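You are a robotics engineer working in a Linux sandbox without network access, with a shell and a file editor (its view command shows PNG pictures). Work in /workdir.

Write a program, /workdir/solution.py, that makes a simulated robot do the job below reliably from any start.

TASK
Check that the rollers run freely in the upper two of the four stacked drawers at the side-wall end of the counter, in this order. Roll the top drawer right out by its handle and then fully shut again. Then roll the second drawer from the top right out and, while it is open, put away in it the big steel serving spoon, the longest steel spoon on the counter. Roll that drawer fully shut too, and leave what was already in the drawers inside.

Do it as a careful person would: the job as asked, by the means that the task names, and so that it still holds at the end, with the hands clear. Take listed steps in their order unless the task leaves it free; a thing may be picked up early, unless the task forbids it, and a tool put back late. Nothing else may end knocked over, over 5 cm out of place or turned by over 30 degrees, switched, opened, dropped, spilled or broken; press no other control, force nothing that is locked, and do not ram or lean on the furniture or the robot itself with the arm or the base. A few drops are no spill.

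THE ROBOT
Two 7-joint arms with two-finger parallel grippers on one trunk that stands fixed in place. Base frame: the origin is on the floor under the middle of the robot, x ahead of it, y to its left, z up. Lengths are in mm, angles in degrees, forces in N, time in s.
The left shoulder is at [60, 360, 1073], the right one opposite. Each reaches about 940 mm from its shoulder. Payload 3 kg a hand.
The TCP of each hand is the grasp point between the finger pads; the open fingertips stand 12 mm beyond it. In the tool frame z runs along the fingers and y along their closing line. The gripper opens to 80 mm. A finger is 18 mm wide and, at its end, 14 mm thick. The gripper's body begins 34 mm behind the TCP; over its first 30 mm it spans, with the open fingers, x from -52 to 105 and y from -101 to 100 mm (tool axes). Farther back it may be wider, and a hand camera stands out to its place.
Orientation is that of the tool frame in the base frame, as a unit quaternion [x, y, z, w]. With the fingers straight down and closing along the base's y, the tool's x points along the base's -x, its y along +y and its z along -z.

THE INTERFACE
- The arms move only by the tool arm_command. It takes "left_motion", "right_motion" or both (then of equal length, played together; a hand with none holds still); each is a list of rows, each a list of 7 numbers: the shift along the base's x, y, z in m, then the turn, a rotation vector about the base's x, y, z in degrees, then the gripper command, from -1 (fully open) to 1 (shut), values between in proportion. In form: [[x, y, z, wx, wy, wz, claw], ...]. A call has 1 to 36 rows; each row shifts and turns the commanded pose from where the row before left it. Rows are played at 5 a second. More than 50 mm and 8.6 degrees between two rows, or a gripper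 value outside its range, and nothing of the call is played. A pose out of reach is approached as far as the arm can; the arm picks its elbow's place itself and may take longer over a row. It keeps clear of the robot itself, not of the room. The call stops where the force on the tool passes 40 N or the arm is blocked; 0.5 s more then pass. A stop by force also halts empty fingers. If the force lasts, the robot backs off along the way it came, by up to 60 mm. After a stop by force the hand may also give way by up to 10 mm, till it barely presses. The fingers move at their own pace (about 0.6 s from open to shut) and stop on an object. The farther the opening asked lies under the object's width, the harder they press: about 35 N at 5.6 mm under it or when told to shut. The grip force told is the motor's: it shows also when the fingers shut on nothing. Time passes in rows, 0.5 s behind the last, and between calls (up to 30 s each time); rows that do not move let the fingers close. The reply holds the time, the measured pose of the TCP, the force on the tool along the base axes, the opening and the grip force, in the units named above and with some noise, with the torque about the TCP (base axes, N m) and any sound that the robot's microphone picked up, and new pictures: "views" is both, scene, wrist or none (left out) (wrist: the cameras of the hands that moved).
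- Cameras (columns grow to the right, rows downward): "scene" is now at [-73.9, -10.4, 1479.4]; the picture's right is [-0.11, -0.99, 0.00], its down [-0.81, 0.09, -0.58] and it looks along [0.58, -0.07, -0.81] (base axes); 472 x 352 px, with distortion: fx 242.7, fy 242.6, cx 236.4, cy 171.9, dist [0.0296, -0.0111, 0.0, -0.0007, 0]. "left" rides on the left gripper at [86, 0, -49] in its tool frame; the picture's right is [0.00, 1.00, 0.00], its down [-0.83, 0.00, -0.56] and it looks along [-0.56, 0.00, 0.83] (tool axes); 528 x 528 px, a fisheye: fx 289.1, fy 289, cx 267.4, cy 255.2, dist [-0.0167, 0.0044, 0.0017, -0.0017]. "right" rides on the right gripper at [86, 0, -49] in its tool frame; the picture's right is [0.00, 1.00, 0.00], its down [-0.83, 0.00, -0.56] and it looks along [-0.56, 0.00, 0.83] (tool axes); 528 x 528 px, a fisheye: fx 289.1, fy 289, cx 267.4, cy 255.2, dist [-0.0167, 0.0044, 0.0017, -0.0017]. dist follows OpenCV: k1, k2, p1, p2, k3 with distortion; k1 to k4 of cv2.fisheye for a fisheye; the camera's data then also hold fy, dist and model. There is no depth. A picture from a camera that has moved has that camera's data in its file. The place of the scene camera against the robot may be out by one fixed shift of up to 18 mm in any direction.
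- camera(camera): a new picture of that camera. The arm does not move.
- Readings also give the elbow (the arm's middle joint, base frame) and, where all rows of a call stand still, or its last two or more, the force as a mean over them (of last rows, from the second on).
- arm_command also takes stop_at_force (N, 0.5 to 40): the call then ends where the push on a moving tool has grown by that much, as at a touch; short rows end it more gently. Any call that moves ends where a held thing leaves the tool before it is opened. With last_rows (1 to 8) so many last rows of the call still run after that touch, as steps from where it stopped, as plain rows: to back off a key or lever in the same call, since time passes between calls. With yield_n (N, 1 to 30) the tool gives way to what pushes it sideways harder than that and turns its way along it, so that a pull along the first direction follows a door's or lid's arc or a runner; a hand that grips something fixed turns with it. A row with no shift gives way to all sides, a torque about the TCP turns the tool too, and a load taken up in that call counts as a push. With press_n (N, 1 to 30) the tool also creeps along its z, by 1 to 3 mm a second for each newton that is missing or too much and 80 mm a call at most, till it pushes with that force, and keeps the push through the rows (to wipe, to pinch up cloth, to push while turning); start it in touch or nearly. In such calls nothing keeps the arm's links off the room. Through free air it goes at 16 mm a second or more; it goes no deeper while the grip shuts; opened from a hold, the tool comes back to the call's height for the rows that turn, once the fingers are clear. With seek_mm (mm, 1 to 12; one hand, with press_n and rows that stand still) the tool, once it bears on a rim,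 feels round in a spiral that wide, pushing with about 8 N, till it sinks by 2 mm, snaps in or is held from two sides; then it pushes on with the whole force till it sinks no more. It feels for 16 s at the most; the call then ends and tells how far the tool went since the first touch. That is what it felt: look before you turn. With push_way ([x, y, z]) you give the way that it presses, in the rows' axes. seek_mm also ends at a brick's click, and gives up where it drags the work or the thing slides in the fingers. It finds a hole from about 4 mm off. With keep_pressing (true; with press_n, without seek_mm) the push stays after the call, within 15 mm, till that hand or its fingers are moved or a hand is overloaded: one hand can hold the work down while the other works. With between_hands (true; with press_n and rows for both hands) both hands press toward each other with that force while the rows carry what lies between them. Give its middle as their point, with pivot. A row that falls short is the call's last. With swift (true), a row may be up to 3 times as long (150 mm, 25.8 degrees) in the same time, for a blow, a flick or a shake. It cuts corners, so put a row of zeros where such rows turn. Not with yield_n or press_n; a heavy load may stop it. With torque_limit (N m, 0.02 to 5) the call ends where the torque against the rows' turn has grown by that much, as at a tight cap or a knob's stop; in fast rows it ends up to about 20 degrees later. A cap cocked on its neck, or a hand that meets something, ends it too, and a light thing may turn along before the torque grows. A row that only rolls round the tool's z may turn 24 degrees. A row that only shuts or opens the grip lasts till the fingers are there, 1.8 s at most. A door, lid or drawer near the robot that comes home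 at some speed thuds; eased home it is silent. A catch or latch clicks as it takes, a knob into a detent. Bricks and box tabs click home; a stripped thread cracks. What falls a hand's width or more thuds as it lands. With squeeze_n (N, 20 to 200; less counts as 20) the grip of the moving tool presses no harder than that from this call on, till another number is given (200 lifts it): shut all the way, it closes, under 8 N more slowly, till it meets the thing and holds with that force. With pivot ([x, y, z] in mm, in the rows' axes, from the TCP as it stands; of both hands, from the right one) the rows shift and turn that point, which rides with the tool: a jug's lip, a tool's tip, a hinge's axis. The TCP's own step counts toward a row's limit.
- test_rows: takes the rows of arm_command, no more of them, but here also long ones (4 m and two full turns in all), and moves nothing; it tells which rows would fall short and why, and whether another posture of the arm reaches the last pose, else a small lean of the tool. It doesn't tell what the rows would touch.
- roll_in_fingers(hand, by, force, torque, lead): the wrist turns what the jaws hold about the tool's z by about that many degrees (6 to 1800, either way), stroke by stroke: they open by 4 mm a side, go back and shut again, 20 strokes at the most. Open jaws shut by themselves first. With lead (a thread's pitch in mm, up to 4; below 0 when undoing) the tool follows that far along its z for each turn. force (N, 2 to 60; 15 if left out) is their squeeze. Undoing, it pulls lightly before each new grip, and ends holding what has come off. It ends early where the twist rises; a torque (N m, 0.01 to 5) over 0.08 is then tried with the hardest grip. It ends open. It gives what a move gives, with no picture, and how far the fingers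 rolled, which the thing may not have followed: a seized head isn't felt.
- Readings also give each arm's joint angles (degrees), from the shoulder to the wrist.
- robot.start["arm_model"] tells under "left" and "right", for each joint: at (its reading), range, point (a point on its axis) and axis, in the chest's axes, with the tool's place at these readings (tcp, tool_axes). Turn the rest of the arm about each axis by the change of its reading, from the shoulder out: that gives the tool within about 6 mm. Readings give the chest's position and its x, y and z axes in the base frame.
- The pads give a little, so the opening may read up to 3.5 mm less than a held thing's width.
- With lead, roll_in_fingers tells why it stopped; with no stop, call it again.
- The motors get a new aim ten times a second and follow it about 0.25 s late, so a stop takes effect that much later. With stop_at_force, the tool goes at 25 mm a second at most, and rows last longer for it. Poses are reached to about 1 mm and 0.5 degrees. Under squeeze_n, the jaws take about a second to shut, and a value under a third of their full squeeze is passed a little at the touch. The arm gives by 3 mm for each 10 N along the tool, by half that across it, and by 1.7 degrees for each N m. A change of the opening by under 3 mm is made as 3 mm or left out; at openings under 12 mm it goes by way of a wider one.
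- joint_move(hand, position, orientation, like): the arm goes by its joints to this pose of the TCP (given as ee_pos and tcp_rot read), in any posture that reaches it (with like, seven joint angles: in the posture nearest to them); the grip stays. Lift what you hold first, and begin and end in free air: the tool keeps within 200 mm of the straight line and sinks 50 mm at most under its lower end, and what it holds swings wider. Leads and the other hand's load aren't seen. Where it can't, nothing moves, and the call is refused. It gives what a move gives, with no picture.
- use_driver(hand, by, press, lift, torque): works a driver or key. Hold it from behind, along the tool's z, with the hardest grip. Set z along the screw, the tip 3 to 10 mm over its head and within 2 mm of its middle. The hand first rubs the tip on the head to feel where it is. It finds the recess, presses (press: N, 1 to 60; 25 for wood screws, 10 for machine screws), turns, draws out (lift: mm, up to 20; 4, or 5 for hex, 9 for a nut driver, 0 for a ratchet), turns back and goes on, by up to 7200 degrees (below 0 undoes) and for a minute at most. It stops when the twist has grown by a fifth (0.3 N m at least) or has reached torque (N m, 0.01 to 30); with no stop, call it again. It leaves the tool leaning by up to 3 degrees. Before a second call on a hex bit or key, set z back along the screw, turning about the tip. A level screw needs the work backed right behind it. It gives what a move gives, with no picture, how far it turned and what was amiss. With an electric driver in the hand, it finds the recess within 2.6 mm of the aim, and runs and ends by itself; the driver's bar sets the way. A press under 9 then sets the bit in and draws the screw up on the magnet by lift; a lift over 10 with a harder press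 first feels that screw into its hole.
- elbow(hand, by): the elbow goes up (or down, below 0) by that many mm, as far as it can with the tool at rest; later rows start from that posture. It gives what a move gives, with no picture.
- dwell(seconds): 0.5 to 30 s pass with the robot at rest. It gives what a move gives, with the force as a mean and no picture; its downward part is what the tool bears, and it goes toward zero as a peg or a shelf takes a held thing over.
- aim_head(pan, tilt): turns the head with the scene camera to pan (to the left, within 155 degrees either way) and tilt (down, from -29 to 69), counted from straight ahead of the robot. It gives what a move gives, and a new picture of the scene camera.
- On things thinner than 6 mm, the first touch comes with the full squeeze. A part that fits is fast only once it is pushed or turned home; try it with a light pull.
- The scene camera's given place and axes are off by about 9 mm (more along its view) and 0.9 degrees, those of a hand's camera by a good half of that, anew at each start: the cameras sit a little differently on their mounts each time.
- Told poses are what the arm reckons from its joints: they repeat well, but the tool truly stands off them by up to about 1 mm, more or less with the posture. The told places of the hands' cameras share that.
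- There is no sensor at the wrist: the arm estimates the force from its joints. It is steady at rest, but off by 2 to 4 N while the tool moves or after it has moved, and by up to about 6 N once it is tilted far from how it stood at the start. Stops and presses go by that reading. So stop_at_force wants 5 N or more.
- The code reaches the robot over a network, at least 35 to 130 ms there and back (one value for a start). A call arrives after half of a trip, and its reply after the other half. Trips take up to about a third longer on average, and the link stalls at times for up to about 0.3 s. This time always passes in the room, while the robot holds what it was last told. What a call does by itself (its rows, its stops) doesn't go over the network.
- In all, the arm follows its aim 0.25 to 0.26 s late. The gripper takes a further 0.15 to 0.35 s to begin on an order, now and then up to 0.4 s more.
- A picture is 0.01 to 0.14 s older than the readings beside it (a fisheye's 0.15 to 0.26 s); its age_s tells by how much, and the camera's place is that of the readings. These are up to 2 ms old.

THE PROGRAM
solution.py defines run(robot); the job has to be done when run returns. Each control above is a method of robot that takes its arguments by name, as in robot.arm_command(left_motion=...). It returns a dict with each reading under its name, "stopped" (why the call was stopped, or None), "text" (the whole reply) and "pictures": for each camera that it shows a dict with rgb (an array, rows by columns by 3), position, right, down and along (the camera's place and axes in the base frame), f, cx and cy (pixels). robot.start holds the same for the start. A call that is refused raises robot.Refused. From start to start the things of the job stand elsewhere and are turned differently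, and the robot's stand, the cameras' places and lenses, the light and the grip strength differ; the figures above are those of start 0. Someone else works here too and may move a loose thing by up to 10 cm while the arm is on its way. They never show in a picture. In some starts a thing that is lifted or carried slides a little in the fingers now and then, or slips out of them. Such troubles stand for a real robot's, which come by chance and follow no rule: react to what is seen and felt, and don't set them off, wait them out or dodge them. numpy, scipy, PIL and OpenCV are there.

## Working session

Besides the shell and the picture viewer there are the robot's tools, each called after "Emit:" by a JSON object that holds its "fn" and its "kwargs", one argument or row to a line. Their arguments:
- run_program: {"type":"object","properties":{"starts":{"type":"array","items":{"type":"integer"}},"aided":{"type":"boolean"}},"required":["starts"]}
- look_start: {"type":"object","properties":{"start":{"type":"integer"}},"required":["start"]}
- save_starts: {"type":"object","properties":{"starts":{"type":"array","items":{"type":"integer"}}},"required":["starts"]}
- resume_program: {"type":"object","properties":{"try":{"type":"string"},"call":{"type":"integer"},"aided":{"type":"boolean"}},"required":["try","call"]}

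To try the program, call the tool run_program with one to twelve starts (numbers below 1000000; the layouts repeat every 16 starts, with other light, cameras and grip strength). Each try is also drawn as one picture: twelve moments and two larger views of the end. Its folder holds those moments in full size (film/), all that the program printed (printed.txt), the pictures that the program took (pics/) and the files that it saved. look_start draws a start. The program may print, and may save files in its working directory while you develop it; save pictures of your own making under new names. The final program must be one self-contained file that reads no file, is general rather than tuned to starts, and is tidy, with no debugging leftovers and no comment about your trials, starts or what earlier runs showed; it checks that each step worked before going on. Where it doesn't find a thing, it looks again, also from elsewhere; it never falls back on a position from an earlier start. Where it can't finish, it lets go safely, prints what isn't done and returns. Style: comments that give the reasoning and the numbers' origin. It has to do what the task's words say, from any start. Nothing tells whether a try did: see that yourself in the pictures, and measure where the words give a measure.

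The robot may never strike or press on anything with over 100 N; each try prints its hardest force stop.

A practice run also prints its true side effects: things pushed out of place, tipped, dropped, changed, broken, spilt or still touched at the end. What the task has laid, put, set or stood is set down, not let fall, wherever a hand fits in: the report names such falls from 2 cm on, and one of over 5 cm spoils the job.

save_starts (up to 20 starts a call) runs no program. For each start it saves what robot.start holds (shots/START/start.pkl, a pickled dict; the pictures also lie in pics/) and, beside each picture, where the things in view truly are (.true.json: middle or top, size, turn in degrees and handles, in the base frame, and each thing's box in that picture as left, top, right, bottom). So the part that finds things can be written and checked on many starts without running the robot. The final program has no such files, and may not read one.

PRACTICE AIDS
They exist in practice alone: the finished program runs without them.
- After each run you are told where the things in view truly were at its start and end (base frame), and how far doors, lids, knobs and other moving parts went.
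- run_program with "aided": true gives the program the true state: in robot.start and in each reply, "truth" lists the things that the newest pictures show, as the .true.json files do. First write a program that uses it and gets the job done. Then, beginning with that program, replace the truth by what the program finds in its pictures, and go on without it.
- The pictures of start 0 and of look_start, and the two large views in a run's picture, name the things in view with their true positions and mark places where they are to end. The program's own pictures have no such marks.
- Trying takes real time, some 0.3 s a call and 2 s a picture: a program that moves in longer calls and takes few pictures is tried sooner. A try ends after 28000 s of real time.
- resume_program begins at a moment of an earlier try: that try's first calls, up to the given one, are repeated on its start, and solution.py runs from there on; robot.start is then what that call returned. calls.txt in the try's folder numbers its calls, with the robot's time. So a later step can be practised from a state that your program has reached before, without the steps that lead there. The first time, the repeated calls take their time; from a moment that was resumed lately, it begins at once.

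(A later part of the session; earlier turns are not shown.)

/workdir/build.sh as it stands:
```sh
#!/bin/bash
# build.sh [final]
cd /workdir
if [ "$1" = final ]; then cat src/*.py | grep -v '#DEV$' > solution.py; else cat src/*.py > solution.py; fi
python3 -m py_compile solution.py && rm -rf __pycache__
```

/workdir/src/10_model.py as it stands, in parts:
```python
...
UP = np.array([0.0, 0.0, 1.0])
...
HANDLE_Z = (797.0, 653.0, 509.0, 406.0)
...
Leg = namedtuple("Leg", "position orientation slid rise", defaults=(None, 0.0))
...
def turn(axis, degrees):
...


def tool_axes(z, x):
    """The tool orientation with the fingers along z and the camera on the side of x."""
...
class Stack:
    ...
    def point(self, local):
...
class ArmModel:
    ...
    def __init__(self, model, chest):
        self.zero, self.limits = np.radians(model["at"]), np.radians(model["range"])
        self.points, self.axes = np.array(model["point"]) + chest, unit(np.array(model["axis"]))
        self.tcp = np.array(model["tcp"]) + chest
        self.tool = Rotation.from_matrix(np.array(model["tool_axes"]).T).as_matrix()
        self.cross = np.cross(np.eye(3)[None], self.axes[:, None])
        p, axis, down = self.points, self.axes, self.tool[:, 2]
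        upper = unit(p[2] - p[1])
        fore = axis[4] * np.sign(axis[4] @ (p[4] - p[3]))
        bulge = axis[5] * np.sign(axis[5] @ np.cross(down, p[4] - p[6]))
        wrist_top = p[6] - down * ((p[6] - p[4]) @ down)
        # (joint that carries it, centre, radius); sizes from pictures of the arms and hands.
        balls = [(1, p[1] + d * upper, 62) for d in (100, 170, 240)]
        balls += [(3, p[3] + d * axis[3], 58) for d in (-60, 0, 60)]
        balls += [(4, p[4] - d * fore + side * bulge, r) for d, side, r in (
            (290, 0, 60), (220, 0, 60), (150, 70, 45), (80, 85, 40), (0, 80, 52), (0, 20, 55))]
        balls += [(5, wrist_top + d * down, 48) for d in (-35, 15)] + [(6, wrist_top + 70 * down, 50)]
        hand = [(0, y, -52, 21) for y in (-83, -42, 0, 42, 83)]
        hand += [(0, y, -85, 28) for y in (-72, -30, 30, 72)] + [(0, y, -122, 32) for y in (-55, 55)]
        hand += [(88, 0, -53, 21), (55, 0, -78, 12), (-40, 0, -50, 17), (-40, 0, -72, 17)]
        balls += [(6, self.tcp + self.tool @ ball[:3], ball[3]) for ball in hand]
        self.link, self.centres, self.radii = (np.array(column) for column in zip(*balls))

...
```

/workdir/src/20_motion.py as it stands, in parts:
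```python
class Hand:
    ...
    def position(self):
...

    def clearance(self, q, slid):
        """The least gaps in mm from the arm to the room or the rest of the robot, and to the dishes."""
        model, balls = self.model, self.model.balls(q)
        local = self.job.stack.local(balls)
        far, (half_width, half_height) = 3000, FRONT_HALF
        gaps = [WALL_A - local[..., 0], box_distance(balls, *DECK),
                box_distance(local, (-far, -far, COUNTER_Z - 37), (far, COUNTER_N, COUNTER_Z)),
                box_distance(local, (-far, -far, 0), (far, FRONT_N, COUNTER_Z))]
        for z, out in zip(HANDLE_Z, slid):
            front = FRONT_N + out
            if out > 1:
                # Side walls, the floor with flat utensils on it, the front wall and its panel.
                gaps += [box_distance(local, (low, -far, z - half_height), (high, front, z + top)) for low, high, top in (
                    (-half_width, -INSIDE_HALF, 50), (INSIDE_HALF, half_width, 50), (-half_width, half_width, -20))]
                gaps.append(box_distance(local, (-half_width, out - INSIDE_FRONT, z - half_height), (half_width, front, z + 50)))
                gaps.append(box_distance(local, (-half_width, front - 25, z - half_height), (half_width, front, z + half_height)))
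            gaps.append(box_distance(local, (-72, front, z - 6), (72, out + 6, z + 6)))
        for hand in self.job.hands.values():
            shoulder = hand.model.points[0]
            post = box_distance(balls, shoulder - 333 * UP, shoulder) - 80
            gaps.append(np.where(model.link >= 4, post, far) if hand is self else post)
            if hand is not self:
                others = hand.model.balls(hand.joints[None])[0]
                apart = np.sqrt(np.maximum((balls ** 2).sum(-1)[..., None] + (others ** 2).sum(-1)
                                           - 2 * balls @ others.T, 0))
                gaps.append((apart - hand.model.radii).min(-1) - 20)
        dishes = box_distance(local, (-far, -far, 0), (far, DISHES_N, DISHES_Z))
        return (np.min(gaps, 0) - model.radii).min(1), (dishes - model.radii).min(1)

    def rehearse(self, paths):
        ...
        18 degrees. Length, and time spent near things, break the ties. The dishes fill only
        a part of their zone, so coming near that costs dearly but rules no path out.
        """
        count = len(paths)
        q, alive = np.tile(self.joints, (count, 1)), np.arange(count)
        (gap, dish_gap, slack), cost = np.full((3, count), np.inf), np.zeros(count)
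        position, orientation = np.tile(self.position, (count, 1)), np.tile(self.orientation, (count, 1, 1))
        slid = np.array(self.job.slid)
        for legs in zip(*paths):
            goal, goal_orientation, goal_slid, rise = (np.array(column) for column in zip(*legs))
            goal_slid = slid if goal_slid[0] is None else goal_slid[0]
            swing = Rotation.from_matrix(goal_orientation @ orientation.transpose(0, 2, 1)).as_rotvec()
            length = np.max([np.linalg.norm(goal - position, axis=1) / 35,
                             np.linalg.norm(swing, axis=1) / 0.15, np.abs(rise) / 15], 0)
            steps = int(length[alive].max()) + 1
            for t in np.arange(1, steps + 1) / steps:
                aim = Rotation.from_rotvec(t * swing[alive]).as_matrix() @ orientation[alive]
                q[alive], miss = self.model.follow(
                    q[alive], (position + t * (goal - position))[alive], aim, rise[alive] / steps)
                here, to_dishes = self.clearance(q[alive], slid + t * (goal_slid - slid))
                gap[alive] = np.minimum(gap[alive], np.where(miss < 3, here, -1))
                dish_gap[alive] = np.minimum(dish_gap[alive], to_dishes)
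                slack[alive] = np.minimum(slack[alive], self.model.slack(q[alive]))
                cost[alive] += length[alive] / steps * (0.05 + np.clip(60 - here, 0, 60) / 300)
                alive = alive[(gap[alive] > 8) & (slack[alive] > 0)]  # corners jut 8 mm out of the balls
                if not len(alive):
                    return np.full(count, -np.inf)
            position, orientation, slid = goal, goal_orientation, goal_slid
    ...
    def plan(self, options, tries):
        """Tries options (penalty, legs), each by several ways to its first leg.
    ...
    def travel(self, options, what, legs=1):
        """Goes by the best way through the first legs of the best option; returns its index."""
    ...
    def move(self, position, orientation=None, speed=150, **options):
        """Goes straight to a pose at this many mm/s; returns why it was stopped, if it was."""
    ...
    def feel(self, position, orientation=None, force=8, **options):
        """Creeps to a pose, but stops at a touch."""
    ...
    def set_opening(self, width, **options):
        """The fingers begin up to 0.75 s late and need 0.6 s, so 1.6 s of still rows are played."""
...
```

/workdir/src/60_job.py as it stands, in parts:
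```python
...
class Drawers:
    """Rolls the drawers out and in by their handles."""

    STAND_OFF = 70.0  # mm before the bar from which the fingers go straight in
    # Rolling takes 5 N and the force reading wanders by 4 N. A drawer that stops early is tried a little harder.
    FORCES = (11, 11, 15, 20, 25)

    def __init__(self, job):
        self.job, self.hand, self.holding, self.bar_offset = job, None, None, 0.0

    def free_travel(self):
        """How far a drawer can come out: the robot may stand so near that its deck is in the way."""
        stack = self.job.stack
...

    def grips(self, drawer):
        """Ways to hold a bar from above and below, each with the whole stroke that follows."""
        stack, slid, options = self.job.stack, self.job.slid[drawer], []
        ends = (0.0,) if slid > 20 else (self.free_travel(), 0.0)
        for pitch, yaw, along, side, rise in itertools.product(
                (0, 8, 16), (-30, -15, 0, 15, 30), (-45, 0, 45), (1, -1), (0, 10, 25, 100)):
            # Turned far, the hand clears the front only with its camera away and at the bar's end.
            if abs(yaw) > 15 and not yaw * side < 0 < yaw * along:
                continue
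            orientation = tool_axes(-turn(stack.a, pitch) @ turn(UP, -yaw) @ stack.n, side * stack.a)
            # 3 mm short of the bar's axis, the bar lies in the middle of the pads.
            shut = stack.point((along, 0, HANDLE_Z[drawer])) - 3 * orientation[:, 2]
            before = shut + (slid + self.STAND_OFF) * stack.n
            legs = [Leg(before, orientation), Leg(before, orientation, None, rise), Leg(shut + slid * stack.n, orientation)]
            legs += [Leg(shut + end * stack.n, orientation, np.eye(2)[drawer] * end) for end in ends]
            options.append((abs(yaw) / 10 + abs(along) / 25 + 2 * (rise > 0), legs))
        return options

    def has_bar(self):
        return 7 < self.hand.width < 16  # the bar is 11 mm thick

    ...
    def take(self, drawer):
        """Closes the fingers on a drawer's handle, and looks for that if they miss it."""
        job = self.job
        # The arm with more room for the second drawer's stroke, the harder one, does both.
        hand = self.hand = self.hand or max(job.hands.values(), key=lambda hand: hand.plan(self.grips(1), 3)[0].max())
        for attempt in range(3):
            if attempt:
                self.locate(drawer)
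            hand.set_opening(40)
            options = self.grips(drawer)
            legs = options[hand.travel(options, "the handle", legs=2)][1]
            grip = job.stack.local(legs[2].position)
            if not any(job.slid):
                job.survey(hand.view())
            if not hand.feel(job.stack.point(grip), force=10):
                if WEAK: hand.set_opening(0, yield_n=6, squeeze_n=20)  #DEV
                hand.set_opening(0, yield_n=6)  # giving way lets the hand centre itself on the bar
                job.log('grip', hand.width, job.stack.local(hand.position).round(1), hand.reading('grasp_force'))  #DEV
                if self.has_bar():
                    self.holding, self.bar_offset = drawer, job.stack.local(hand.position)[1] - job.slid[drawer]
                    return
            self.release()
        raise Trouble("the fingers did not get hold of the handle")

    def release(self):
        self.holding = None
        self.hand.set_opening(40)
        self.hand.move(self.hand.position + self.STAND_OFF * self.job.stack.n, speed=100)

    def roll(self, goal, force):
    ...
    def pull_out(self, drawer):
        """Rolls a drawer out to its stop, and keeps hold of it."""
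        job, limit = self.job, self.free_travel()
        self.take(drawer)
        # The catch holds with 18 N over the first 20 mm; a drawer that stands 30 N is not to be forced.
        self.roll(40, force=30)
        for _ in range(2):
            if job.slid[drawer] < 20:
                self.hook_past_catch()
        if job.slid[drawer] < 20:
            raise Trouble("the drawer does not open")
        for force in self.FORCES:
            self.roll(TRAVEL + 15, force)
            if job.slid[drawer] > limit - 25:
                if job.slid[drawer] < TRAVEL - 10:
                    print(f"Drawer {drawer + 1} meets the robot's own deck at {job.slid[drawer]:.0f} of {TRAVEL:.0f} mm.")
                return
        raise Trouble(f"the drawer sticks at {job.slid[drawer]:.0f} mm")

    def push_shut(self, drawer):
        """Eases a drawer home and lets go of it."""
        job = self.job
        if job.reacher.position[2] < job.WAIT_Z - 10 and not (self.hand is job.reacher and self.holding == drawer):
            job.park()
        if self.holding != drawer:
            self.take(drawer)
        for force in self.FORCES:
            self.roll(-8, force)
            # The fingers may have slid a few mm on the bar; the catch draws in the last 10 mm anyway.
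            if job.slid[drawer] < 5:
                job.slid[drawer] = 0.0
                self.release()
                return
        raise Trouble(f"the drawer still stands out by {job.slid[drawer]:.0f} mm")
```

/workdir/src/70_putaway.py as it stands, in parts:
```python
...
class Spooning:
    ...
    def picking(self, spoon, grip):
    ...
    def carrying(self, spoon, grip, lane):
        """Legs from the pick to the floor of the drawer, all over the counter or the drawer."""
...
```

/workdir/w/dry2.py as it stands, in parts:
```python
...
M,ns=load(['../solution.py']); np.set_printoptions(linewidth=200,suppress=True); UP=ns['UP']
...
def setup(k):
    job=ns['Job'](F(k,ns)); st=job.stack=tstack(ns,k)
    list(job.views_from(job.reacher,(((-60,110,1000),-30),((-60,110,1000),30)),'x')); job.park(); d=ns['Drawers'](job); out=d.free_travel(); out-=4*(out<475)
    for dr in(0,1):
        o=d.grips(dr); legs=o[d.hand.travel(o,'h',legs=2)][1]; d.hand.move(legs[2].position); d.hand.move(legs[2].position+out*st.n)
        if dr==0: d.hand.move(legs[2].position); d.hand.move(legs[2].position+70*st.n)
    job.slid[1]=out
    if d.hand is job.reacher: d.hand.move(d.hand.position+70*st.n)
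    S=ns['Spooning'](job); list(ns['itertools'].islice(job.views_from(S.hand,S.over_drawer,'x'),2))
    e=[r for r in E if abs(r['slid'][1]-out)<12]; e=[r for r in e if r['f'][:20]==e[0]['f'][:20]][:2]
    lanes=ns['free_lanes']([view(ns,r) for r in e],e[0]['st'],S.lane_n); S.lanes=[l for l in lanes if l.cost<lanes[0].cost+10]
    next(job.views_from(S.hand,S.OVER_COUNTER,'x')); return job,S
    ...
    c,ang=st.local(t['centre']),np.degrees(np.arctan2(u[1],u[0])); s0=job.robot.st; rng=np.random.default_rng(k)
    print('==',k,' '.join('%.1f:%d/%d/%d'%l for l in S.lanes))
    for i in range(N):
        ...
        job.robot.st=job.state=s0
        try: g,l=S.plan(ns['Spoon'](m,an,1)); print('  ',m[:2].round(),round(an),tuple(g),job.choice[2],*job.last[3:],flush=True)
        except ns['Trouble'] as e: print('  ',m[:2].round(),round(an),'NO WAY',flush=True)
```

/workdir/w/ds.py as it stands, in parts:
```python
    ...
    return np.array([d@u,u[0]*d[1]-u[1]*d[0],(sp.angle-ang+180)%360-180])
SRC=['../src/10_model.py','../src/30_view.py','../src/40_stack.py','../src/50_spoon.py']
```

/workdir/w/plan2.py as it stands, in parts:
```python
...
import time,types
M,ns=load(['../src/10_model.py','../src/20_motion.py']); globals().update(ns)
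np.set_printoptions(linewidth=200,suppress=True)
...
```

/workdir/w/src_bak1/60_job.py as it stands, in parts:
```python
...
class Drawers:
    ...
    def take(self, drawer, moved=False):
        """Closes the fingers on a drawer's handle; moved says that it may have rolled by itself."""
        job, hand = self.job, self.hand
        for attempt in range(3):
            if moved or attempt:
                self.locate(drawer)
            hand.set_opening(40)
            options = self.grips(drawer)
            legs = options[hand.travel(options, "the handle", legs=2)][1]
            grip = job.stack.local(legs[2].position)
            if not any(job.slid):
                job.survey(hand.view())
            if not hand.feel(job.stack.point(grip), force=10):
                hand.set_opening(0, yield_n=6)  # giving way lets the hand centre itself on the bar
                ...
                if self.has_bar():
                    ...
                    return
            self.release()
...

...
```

View /workdir/w/o.png

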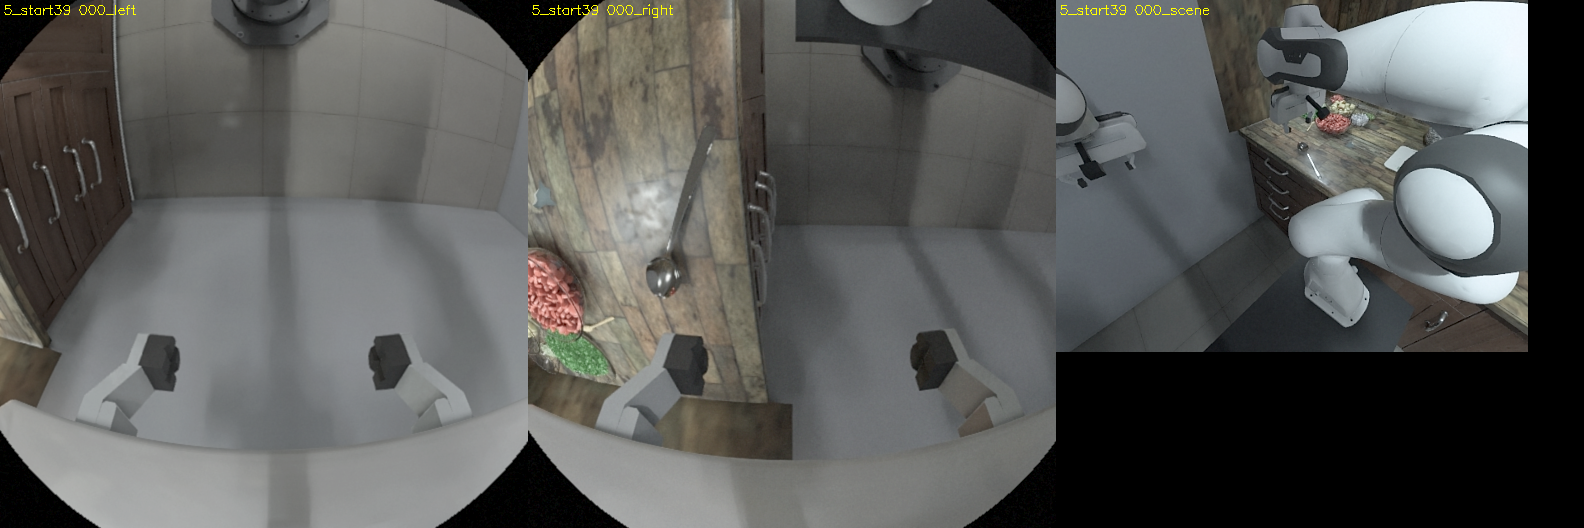

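```bash
cd /workdir && python3 - <<'E'
def sub(f,a,b,n=1):
    s=open(f).read(); assert s.count(a)==n,(f,a,s.count(a)); open(f,'w').write(s.replace(a,b))
f='src/10_model.py'
sub(f,'''        balls += [(6, self.tcp + self.tool''','''        hand += [(0, y, -4, 18) for y in (-42, 0, 42)]  # the last three: where the fingers may be
        balls += [(6, self.tcp + self.tool''')
f='src/20_motion.py'
sub(f,"def clearance(self, q, slid):","def clearance(self, q, slid, with_fingers):")
sub(f,"        return (np.min(gaps, 0) - model.radii).min(1), (dishes - model.radii).min(1)",
"        return [(gap - model.radii)[:, :None if with_fingers else -3].min(1) for gap in (np.min(gaps, 0), dishes)]")
sub(f,"        for legs in zip(*paths):","        for number, legs in enumerate(zip(*paths)):")
sub(f,"                here, to_dishes = self.clearance(q[alive], slid + t * (goal_slid - slid))",
"                # Two legs lead through free air; after those, the fingers are meant to touch things.\n                here, to_dishes = self.clearance(q[alive], slid + t * (goal_slid - slid), number < 2)")
f='src/60_job.py'
s=open(f).read(); i=s.index("    def grips("); j=s.index("    def has_bar(")
s=s[:i]+'''    def stand_off(self, drawer):
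        """How far before the bar the fingers line up; at an open drawer the arm has little reach to spare."""
        return 45.0 if self.job.slid[drawer] > 20 else 70.0

    def grips(self, drawer):
        """Ways to hold a bar from above and below, each with the whole stroke that follows."""
        stack, slid, options = self.job.stack, self.job.slid[drawer], []
        # An open drawer has only to be shut, and its handle may also be come at from 250 mm above.
        ends, drops = ((0.0,), (0, 250)) if slid > 20 else ((self.free_travel(), 0.0), (0,))
        for pitch, yaw, along, side, rise, drop in itertools.product(
                (0, 8, 16), (-30, -15, 0, 15, 30), (-45, 0, 45), (1, -1), (0, 10, 25, 100), drops):
            # Turned far, the hand clears the front only with its camera away and at the bar's end.
            if abs(yaw) > 15 and not yaw * side < 0 < yaw * along:
                continue
            orientation = tool_axes(-turn(stack.a, pitch) @ turn(UP, -yaw) @ stack.n, side * stack.a)
            # 3 mm short of the bar's axis, the bar lies in the middle of the pads.
            shut = stack.point((along, 0, HANDLE_Z[drawer])) - 3 * orientation[:, 2]
            before = shut + (slid + self.stand_off(drawer)) * stack.n
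            legs = [Leg(before + drop * UP, orientation), Leg(before, orientation, None, rise),
                    Leg(shut + slid * stack.n, orientation)]
            legs += [Leg(shut + end * stack.n, orientation, np.eye(2)[drawer] * end) for end in ends]
            options.append((abs(yaw) / 10 + abs(along) / 25 + 2 * (rise > 0), legs))
        return options

    def choose_hand(self):
        """The arm with more room for the second drawer's stroke, the harder one, does both drawers."""
        job = self.job
        self.hand = max(job.hands.values(), key=lambda hand: hand.plan(self.grips(1), 3)[0].max())
        if self.hand is job.reacher:
            # The left hand then has no work, and makes room: out to its own side, at its present height.
            idle = job.hands["left"]
            idle.travel([(0, [Leg(np.array([x, 600, idle.position[2]]), idle.orientation)]) for x in (400, 480)], "its side")

'''+s[j:]
open(f,'w').write(s)
sub(f,'''    STAND_OFF = 70.0  # mm before the bar from which the fingers go straight in
''','')
sub(f,'''        job = self.job
        # The arm with more room for the second drawer's stroke, the harder one, does both.
        hand = self.hand = self.hand or max(job.hands.values(), key=lambda hand: hand.plan(self.grips(1), 3)[0].max())
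        for attempt''','''        job, hand = self.job, self.hand
        for attempt''')
sub(f,'''        job, limit = self.job, self.free_travel()
''','''        job, limit = self.job, self.free_travel()
        if not self.hand:
            self.choose_hand()
''')
sub(f,'''            if not hand.feel(job.stack.point(grip), force=10):''','''            self.holding = drawer
            if not hand.feel(job.stack.point(grip), force=10):''')
sub(f,"self.holding, self.bar_offset = drawer, job.stack","self.bar_offset = job.stack")
sub(f,'''        self.holding = None
        self.hand.set_opening(40)
        self.hand.move(self.hand.position + self.STAND_OFF * self.job.stack.n, speed=100)
''','''        back, self.holding = self.stand_off(self.holding), None
        self.hand.set_opening(40)
        self.hand.move(self.hand.position + back * self.job.stack.n, speed=100)
''')
sub(f,"        if job.reacher.position[2] < job.WAIT_Z - 10 and not (self.hand is job.reacher and self.holding == drawer):","        if self.hand is not job.reacher and job.reacher.position[2] < job.WAIT_Z - 10:")
E
./build.sh; cd w; python3 - <<'E'
s=open('dry2.py').read()
s=s.replace("d=ns['Drawers'](job); out=","d=ns['Drawers'](job); d.choose_hand(); job.d=d; job.notes=[]; out=")
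s=s.replace("d.hand.move(legs[2].position); d.hand.move(legs[2].position+out*st.n)","job.notes.append(job.last[3]); d.hand.move(legs[2].position); d.hand.move(legs[2].position+out*st.n)")
s=s.replace("d.hand.move(d.hand.position+70*st.n)","d.hand.move(d.hand.position+45*st.n)")
s=s.replace("print('==',k,' '.join('%.1f:%d/%d/%d'%l for l in S.lanes))","print('==',k,job.notes,np.degrees(S.hand.joints).round())")
s=s.replace("try: g,l=S.plan(ns['Spoon'](m,an,1)); print('  ',m[:2].round(),round(an),tuple(g),job.choice[2],*job.last[3:],flush=True)",
"""try:
            sp=ns['Spoon'](m,an,1); g,l=S.plan(sp); print('  ',m[:2].round(),round(an),tuple(g),job.choice[2],*job.last[3:],flush=True)
            if job.d.hand is job.reacher:
                h=job.reacher
                for leg in S.picking(sp,g)+S.carrying(sp,g,l): h.move(leg.position,leg.orientation)
                h.move(h.position+150*UP); q=np.degrees(h.joints).round(); h.travel(job.d.grips(1),'h',legs=2); print('       retake',q,*job.last[3:],flush=True)""")
open('dry2.py','w').write(s)
E
(python3 dry2.py 10 7 > d0.txt 2>&1; python3 dry2.py 5 0 1 2 3 4 5 >> d0.txt 2>&1) & python3 dry2.py 5 6 8 9 10 11 12 13 14 15 > d1.txt 2>&1; wait; cat d0.txt d1.txt | cut -c1-150
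```

```text
== 7 ['merit 49 gap 27 slack 19 dish 216', 'merit 41 gap 25 slack 19 dish 302'] [-144.   32.  115.  120.  -30.   76.   73.]
   [-177.  -95.] -26 (-1, 0, 0, 0) 0.1:25/90/0 merit 55 gap 31 slack 21 dish 94 196 576
       retake [-58.  65.  66. 118. -76.  58. -39.] merit 41 gap 25 slack 16 dish 239 75 1920
   [-84. -91.] -17 (-1, 0, 0, 0) 0.1:25/90/0 merit 55 gap 31 slack 21 dish 96 191 576
       retake [-57.  64.  65. 118. -76.  58. -39.] merit 41 gap 25 slack 16 dish 239 76 1920
   [-248.  -80.] -33 (-1, 0, 0, 0) 0.1:25/90/0 merit 50 gap 30 slack 14 dish 111 230 576
       retake [-59.  68.  68. 118. -79.  61. -38.] merit 41 gap 25 slack 16 dish 226 78 1920
   [-271. -127.] -17 (-1, 0, 0, 0) 0.1:25/90/0 merit 49 gap 31 slack 14 dish 60 187 576
       retake [-59.  67.  67. 118. -78.  60. -38.] merit 41 gap 25 slack 16 dish 228 73 1920
   [-249. -163.] -35 (-1, 0, 0, 0) 0.1:25/90/0 merit 54 gap 31 slack 18 dish 29 169 576
       retake [-58.  66.  66. 118. -77.  59. -39.] merit 41 gap 25 slack 16 dish 233 75 1920
   [-98. -77.] -27 (-1, 0, 0, 0) 0.1:25/90/0 merit 55 gap 31 slack 21 dish 113 196 576
       retake [-57.  64.  65. 118. -76.  57. -39.] merit 41 gap 25 slack 16 dish 242 74 1920
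   [-103. -137.] -26 (-1, 0, 0, 0) 0.1:25/90/0 merit 55 gap 31 slack 20 dish 52 189 576
       retake [-58.  65.  66. 118. -76.  58. -39.] merit 41 gap 25 slack 16 dish 238 74 1920
   [-247.  -93.] -41 (-1, 0, 0, 0) 0.1:25/90/0 merit 49 gap 31 slack 14 dish 102 226 576
       retake [-58.  66.  66. 118. -77.  59. -39.] merit 41 gap 25 slack 16 dish 234 75 1920
   [-218.  -50.] -16 (-1, 0, 0, 0) 0.1:25/90/0 merit 55 gap 31 slack 20 dish 137 184 576
       retake [-58.  65.  66. 118. -76.  58. -39.] merit 41 gap 25 slack 16 dish 237 77 1920
   [-137.  -36.] -15 (-1, 0, 0, 0) 0.1:25/90/0 merit 55 gap 31 slack 21 dish 151 206 576
       retake [-57.  64.  65. 118. -75.  57. -39.] merit 41 gap 25 slack 16 dish 243 75 1920
== 0 ['merit 44 gap 26 slack 20 dish 319', 'merit 45 gap 26 slack 25 dish 315'] [  2.   8.   9. 100.  -1.  72.  57.]
   [-124. -155.] 17 (-1, 0, 0, 0) 0.1:20/90/0 merit 55 gap 31 slack 31 dish 47 223 576
   [ -32. -145.] 29 (-1, 0, 0, 0) 0.1:20/90/0 merit 55 gap 31 slack 30 dish 68 193 576
   [-194. -210.] 18 (-1, 0, -16, 0) 0.1:20/90/0 merit 42 gap 28 slack 31 dish 21 223 576
   [ -39. -192.] 2 (-1, 0, -8, 0) 0.1:20/90/0 merit 47 gap 31 slack 29 dish 12 274 576
   [ -86. -203.] 24 (-1, 0, -8, 0) 0.1:20/90/0 merit 49 gap 31 slack 30 dish 16 221 576
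== 1 ['merit 50 gap 28 slack 21 dish 329', 'merit 47 gap 27 slack 18 dish 304'] [ 5. 30. 10. 73.  4. 64. 57.]
   [-143.  -43.] 5 (-1, 0, 0, 0) 1.6:-100/90/5 merit 48 gap 24 slack 23 dish 151 35 576
   [-74. -66.] 3 (-1, -12, -8, 0) 1.6:-100/90/5 merit 29 gap 15 slack 21 dish 135 23 576
   [-107. -110.] 6 (-1, -12, 0, 0) 1.6:-100/90/5 merit 34 gap 15 slack 21 dish 83 22 576
   [-54. -27.] 6 (-1, -12, -8, 0) 1.6:-100/90/5 merit 29 gap 15 slack 21 dish 174 18 576
   [-56. -64.] 6 (-1, -12, -16, 0) 1.6:-100/90/5 merit 23 gap 15 slack 21 dish 149 34 2304
== 2 ['merit 43 gap 26 slack 17 dish 319', 'merit 45 gap 26 slack 19 dish 315'] [-14.   6.  20. 102.  -2.  72.  51.]
   [ -42. -207.] -167 (1, 0, 16, 0) 1.4:35/-90/0 merit 40 gap 28 slack 32 dish 14 237 576
   [  28. -161.] -160 (1, 0, 0, 0) 1.4:35/-90/0 merit 54 gap 31 slack 32 dish 27 286 576
   [ -19. -149.] -174 (1, 0, 0, 0) 1.4:35/-90/0 merit 54 gap 31 slack 32 dish 40 356 576
   [ -88. -275.] -177 (1, 0, 16, 0) 0.1:20/90/0 merit 24 gap 28 slack 19 dish -3 1363 2304
   [-121. -171.] -169 (1, 0, 0, 0) 1.4:35/-90/0 merit 54 gap 31 slack 33 dish 17 280 576
== 3 ['merit 49 gap 27 slack 20 dish 317', 'merit 45 gap 27 slack 16 dish 317'] [ 7. 30.  8. 73.  6. 64. 56.]
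   [-173. -146.] 124 (1, 0, 0, 0) 1.6:-100/90/5 merit 48 gap 24 slack 24 dish 101 39 576
   [-229. -178.] 122 (1, 0, 0, 0) 1.6:-100/90/5 merit 48 gap 24 slack 24 dish 73 37 576
   [-239. -138.] 131 (1, 0, 0, 0) 1.6:-100/90/5 merit 48 gap 24 slack 23 dish 100 38 576
   [-116.  -97.] 125 (1, 0, 0, 0) 1.6:-100/90/5 merit 48 gap 24 slack 24 dish 150 37 576
   [-249. -111.] 131 (1, 0, 0, 0) 1.6:-100/90/5 merit 48 gap 24 slack 23 dish 126 38 576
== 4 ['merit 44 gap 26 slack 27 dish 319', 'merit 46 gap 27 slack 17 dish 317'] [ 3. 22.  9. 81. -3. 78. 57.]
   [-151. -147.] -34 (-1, 0, 0, 0) 0.1:25/90/0 merit 55 gap 31 slack 20 dish 45 194 576
   [ -78. -106.] -38 (-1, 0, 0, 0) 0.1:25/90/0 merit 55 gap 31 slack 20 dish 88 197 576
   [-130. -211.] -23 (-1, 0, -16, 0) 0.1:25/90/0 merit 39 gap 28 slack 20 dish 12 185 576
   [-244. -173.] -35 (-1, 0, 0, 0) 0.1:25/90/0 merit 55 gap 31 slack 21 dish 19 199 576
   [-234. -108.] -19 (-1, 0, 0, 0) 0.1:25/90/0 merit 55 gap 31 slack 21 dish 79 195 576
== 5 ['merit 44 gap 26 slack 24 dish 319', 'merit 29 gap 27 slack 5 dish 317'] [-9. 20. 16. 83. -6. 77. 52.]
   [-141. -142.] 74 (1, 0, 0, 0) 0.1:25/90/0 merit 55 gap 31 slack 19 dish 121 222 576
   [-155.  -81.] 71 (1, 0, 0, 0) 0.1:25/90/0 merit 55 gap 31 slack 19 dish 182 211 576
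   [-193. -108.] 60 (1, 0, 0, 0) 0.1:25/90/0 merit 55 gap 31 slack 19 dish 146 212 576
   [ -55. -142.] 66 (1, 0, 0, 0) 0.1:25/90/0 merit 55 gap 31 slack 20 dish 120 207 576
   [-232. -102.] 86 (1, 0, 0, 0) 0.1:25/90/0 merit 55 gap 31 slack 19 dish 160 212 576
== 6 ['merit 50 gap 28 slack 19 dish 329', 'merit 48 gap 27 slack 17 dish 304'] [10. 31.  3. 65. -2. 83. 58.]
   [-173. -162.] -5 (-1, 0, 0, 0) 1.6:-100/90/5 merit 48 gap 24 slack 31 dish 27 102 576
   [-243.  -91.] -1 (-1, 0, 0, 0) 1.6:-100/90/5 merit 48 gap 24 slack 32 dish 99 107 576
   [-207. -227.] 0 (-1, 0, -16, 0) 1.6:-100/90/5 merit 31 gap 24 slack 32 dish 9 99 576
   [-129. -119.] 6 (-1, 0, 0, 0) 1.6:-100/90/5 merit 48 gap 24 slack 31 dish 75 109 576
   [ -74. -156.] 5 (-1, -12, -8, 0) 1.6:-100/90/5 merit 29 gap 15 slack 27 dish 46 83 576
== 8 ['merit 50 gap 28 slack 20 dish 329', 'merit 29 gap 27 slack 7 dish 304'] [ 3. 41. 11. 50. -7. 90. 57.]
   [-100. -151.] 62 (1, 0, -8, 0) 1.6:-100/90/5 merit 43 gap 24 slack 23 dish 110 79 576
   [-169. -122.] 50 (1, 0, 0, 0) 1.6:-100/90/5 merit 48 gap 24 slack 19 dish 117 81 576
   [-169. -141.] 55 (1, 0, 0, 0) 1.6:-100/90/5 merit 48 gap 24 slack 22 dish 104 77 576
   [-73. -89.] 71 (1, 0, -8, 0) 1.6:-100/90/5 merit 43 gap 24 slack 23 dish 176 64 576
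   [-162. -118.] 65 (1, 0, 0, 0) 1.6:-100/90/5 merit 48 gap 24 slack 22 dish 142 80 576
== 9 ['merit 41 gap 26 slack 15 dish 319', 'merit 45 gap 25 slack 18 dish 302'] [-20.  -7.  24. 117.   3.  69.  48.]
   [-111. -117.] -59 (-1, 0, 0, 0) 0.2:20/90/0 merit 55 gap 31 slack 38 dish 94 326 576
   [ -96. -204.] -47 (-1, 0, -16, 0) 0.2:20/90/0 merit 42 gap 28 slack 37 dish 20 314 576
   [-184.  -86.] -72 (-1, 0, 0, 0) 0.2:20/90/0 merit 55 gap 31 slack 32 dish 131 326 576
   [ -18. -113.] -45 (-1, 0, 0, 0) 0.2:20/90/0 merit 55 gap 31 slack 37 dish 85 325 576
   [ -96. -188.] -53 (-1, 0, 0, 0) 0.2:20/90/0 merit 55 gap 31 slack 38 dish 17 314 576
== 10 ['merit 49 gap 28 slack 20 dish 329', 'merit 28 gap 27 slack 5 dish 317'] [ 5. 41.  9. 49. -6. 90. 56.]
   [-176. -212.] 166 (1, 0, 16, 0) 1.6:-100/90/5 merit 37 gap 24 slack 22 dish 18 81 576
   [-128. -147.] 155 (1, 0, 0, 0) 1.6:-100/90/5 merit 48 gap 24 slack 23 dish 62 94 576
   [ -87. -237.] 161 (1, -12, 16, 0) 1.6:25/90/-6 merit 12 gap 15 slack 14 dish 10 115 2304
   [-256. -253.] 176 (1, 0, 16, 0) 1.6:-100/90/5 merit 26 gap 24 slack 23 dish 5 90 576
   [-116. -238.] 173 (1, 0, 24, 0) 1.6:-100/90/5 merit 25 gap 18 slack 19 dish 21 250 2304
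== 11 ['merit 50 gap 28 slack 20 dish 329', 'merit 29 gap 27 slack 7 dish 304'] [ 6. 41.  5. 50. -4. 90. 55.]
   [ -94. -189.] 167 (-1, 10, 0, 0) 1.6:-100/90/5 merit 33 gap 25 slack 13 dish 12 92 576
   [ -29. -177.] 180 (1, -12, 24, 0) 3.1:25/90/-12 merit 15 gap 17 slack 16 dish 55 53 2304
   [ -35. -161.] 180 (1, -12, 16, 0) 3.1:25/90/-12 merit 21 gap 17 slack 16 dish 53 113 2304
   [-148. -241.] 167 (1, 0, 16, 0) 1.6:-100/90/5 merit 30 gap 24 slack 23 dish 9 83 576
   [-131. -249.] 156 (-1, 10, 8, 0) 1.6:-100/90/5 merit 19 gap 25 slack 20 dish -4 226 2304
== 12 ['merit 43 gap 26 slack 17 dish 319', 'merit 45 gap 26 slack 19 dish 315'] [-15.   6.  20. 102.  -2.  72.  51.]
   [-100.  -92.] -2 (-1, 0, 0, 0) 0.1:20/90/0 merit 55 gap 31 slack 35 dish 98 359 576
   [-69. -25.] -10 (-1, 0, 0, 0) 0.1:20/90/0 merit 55 gap 31 slack 34 dish 163 360 576
   [-131. -149.] 10 (-1, 0, 0, 0) 0.1:20/90/0 merit 55 gap 31 slack 35 dish 48 232 576
   [ -63. -139.] -1 (-1, 0, 0, 0) 0.1:20/90/0 merit 55 gap 31 slack 34 dish 52 359 576
   [-45. -48.] -4 (-1, 0, 0, 0) 0.1:20/90/0 merit 55 gap 31 slack 34 dish 141 353 576
== 13 ['merit 42 gap 26 slack 16 dish 319', 'merit 45 gap 26 slack 20 dish 315'] [-19.   7.  25. 102.  -3.  72.  51.]
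   [-122. -189.] 160 (1, 0, 0, 0) 1.4:35/-90/0 merit 54 gap 31 slack 32 dish 15 342 576
   [-127. -126.] 173 (1, 0, 0, 0) 1.4:35/-90/0 merit 54 gap 31 slack 32 dish 68 360 576
   [-168. -228.] 172 (1, 0, 16, 0) 1.4:35/-90/0 merit 35 gap 28 slack 32 dish 9 316 576
   [ -51. -196.] 169 (1, 0, 8, 0) 1.4:35/-90/0 merit 46 gap 31 slack 30 dish 13 338 576
   [ -55. -151.] 170 (1, 0, 0, 0) 1.4:35/-90/0 merit 54 gap 31 slack 31 dish 46 356 576
== 14 ['merit 50 gap 28 slack 23 dish 329', 'merit 29 gap 27 slack 7 dish 317'] [ 5. 41.  7. 49. -5. 90. 56.]
   [-181. -113.] -133 (1, 0, 0, 0) 1.6:-100/90/5 merit 47 gap 24 slack 24 dish 79 68 576
   [-127. -179.] -132 (1, 0, 8, 0) 1.6:-100/90/5 merit 42 gap 24 slack 22 dish 16 62 576
   [-174. -202.] -134 (1, 10, 8, 0) 1.6:-100/90/5 merit 37 gap 25 slack 18 dish 13 58 576
   [-262. -153.] -146 (1, 0, 0, 0) 1.6:-100/90/5 merit 47 gap 24 slack 24 dish 39 69 576
   [-235. -184.] -136 (1, 10, 0, 0) 1.6:-100/90/5 merit 44 gap 25 slack 23 dish 19 68 576
== 15 ['merit 45 gap 26 slack 20 dish 319', 'merit 45 gap 26 slack 25 dish 315'] [-15.   9.  28. 100.  -4.  72.  59.]
   [-190. -176.] -16 (-1, 0, 0, 0) 0.1:20/90/0 merit 52 gap 31 slack 27 dish 12 270 576
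   [-111. -153.] -27 (-1, 0, 0, 0) 0.1:20/90/0 merit 55 gap 31 slack 25 dish 36 280 576
   [-205. -249.] -17 (-1, 0, -16, 0) 0.1:20/90/0 merit 29 gap 28 slack 26 dish 2 266 576
   [-100. -190.] -6 (-1, 0, -8, 0) 0.1:20/90/0 merit 46 gap 31 slack 25 dish 11 261 576
   [-282. -209.] -30 (-1, 0, -16, 0) 0.1:20/90/0 merit 40 gap 28 slack 27 dish 13 264 576
```

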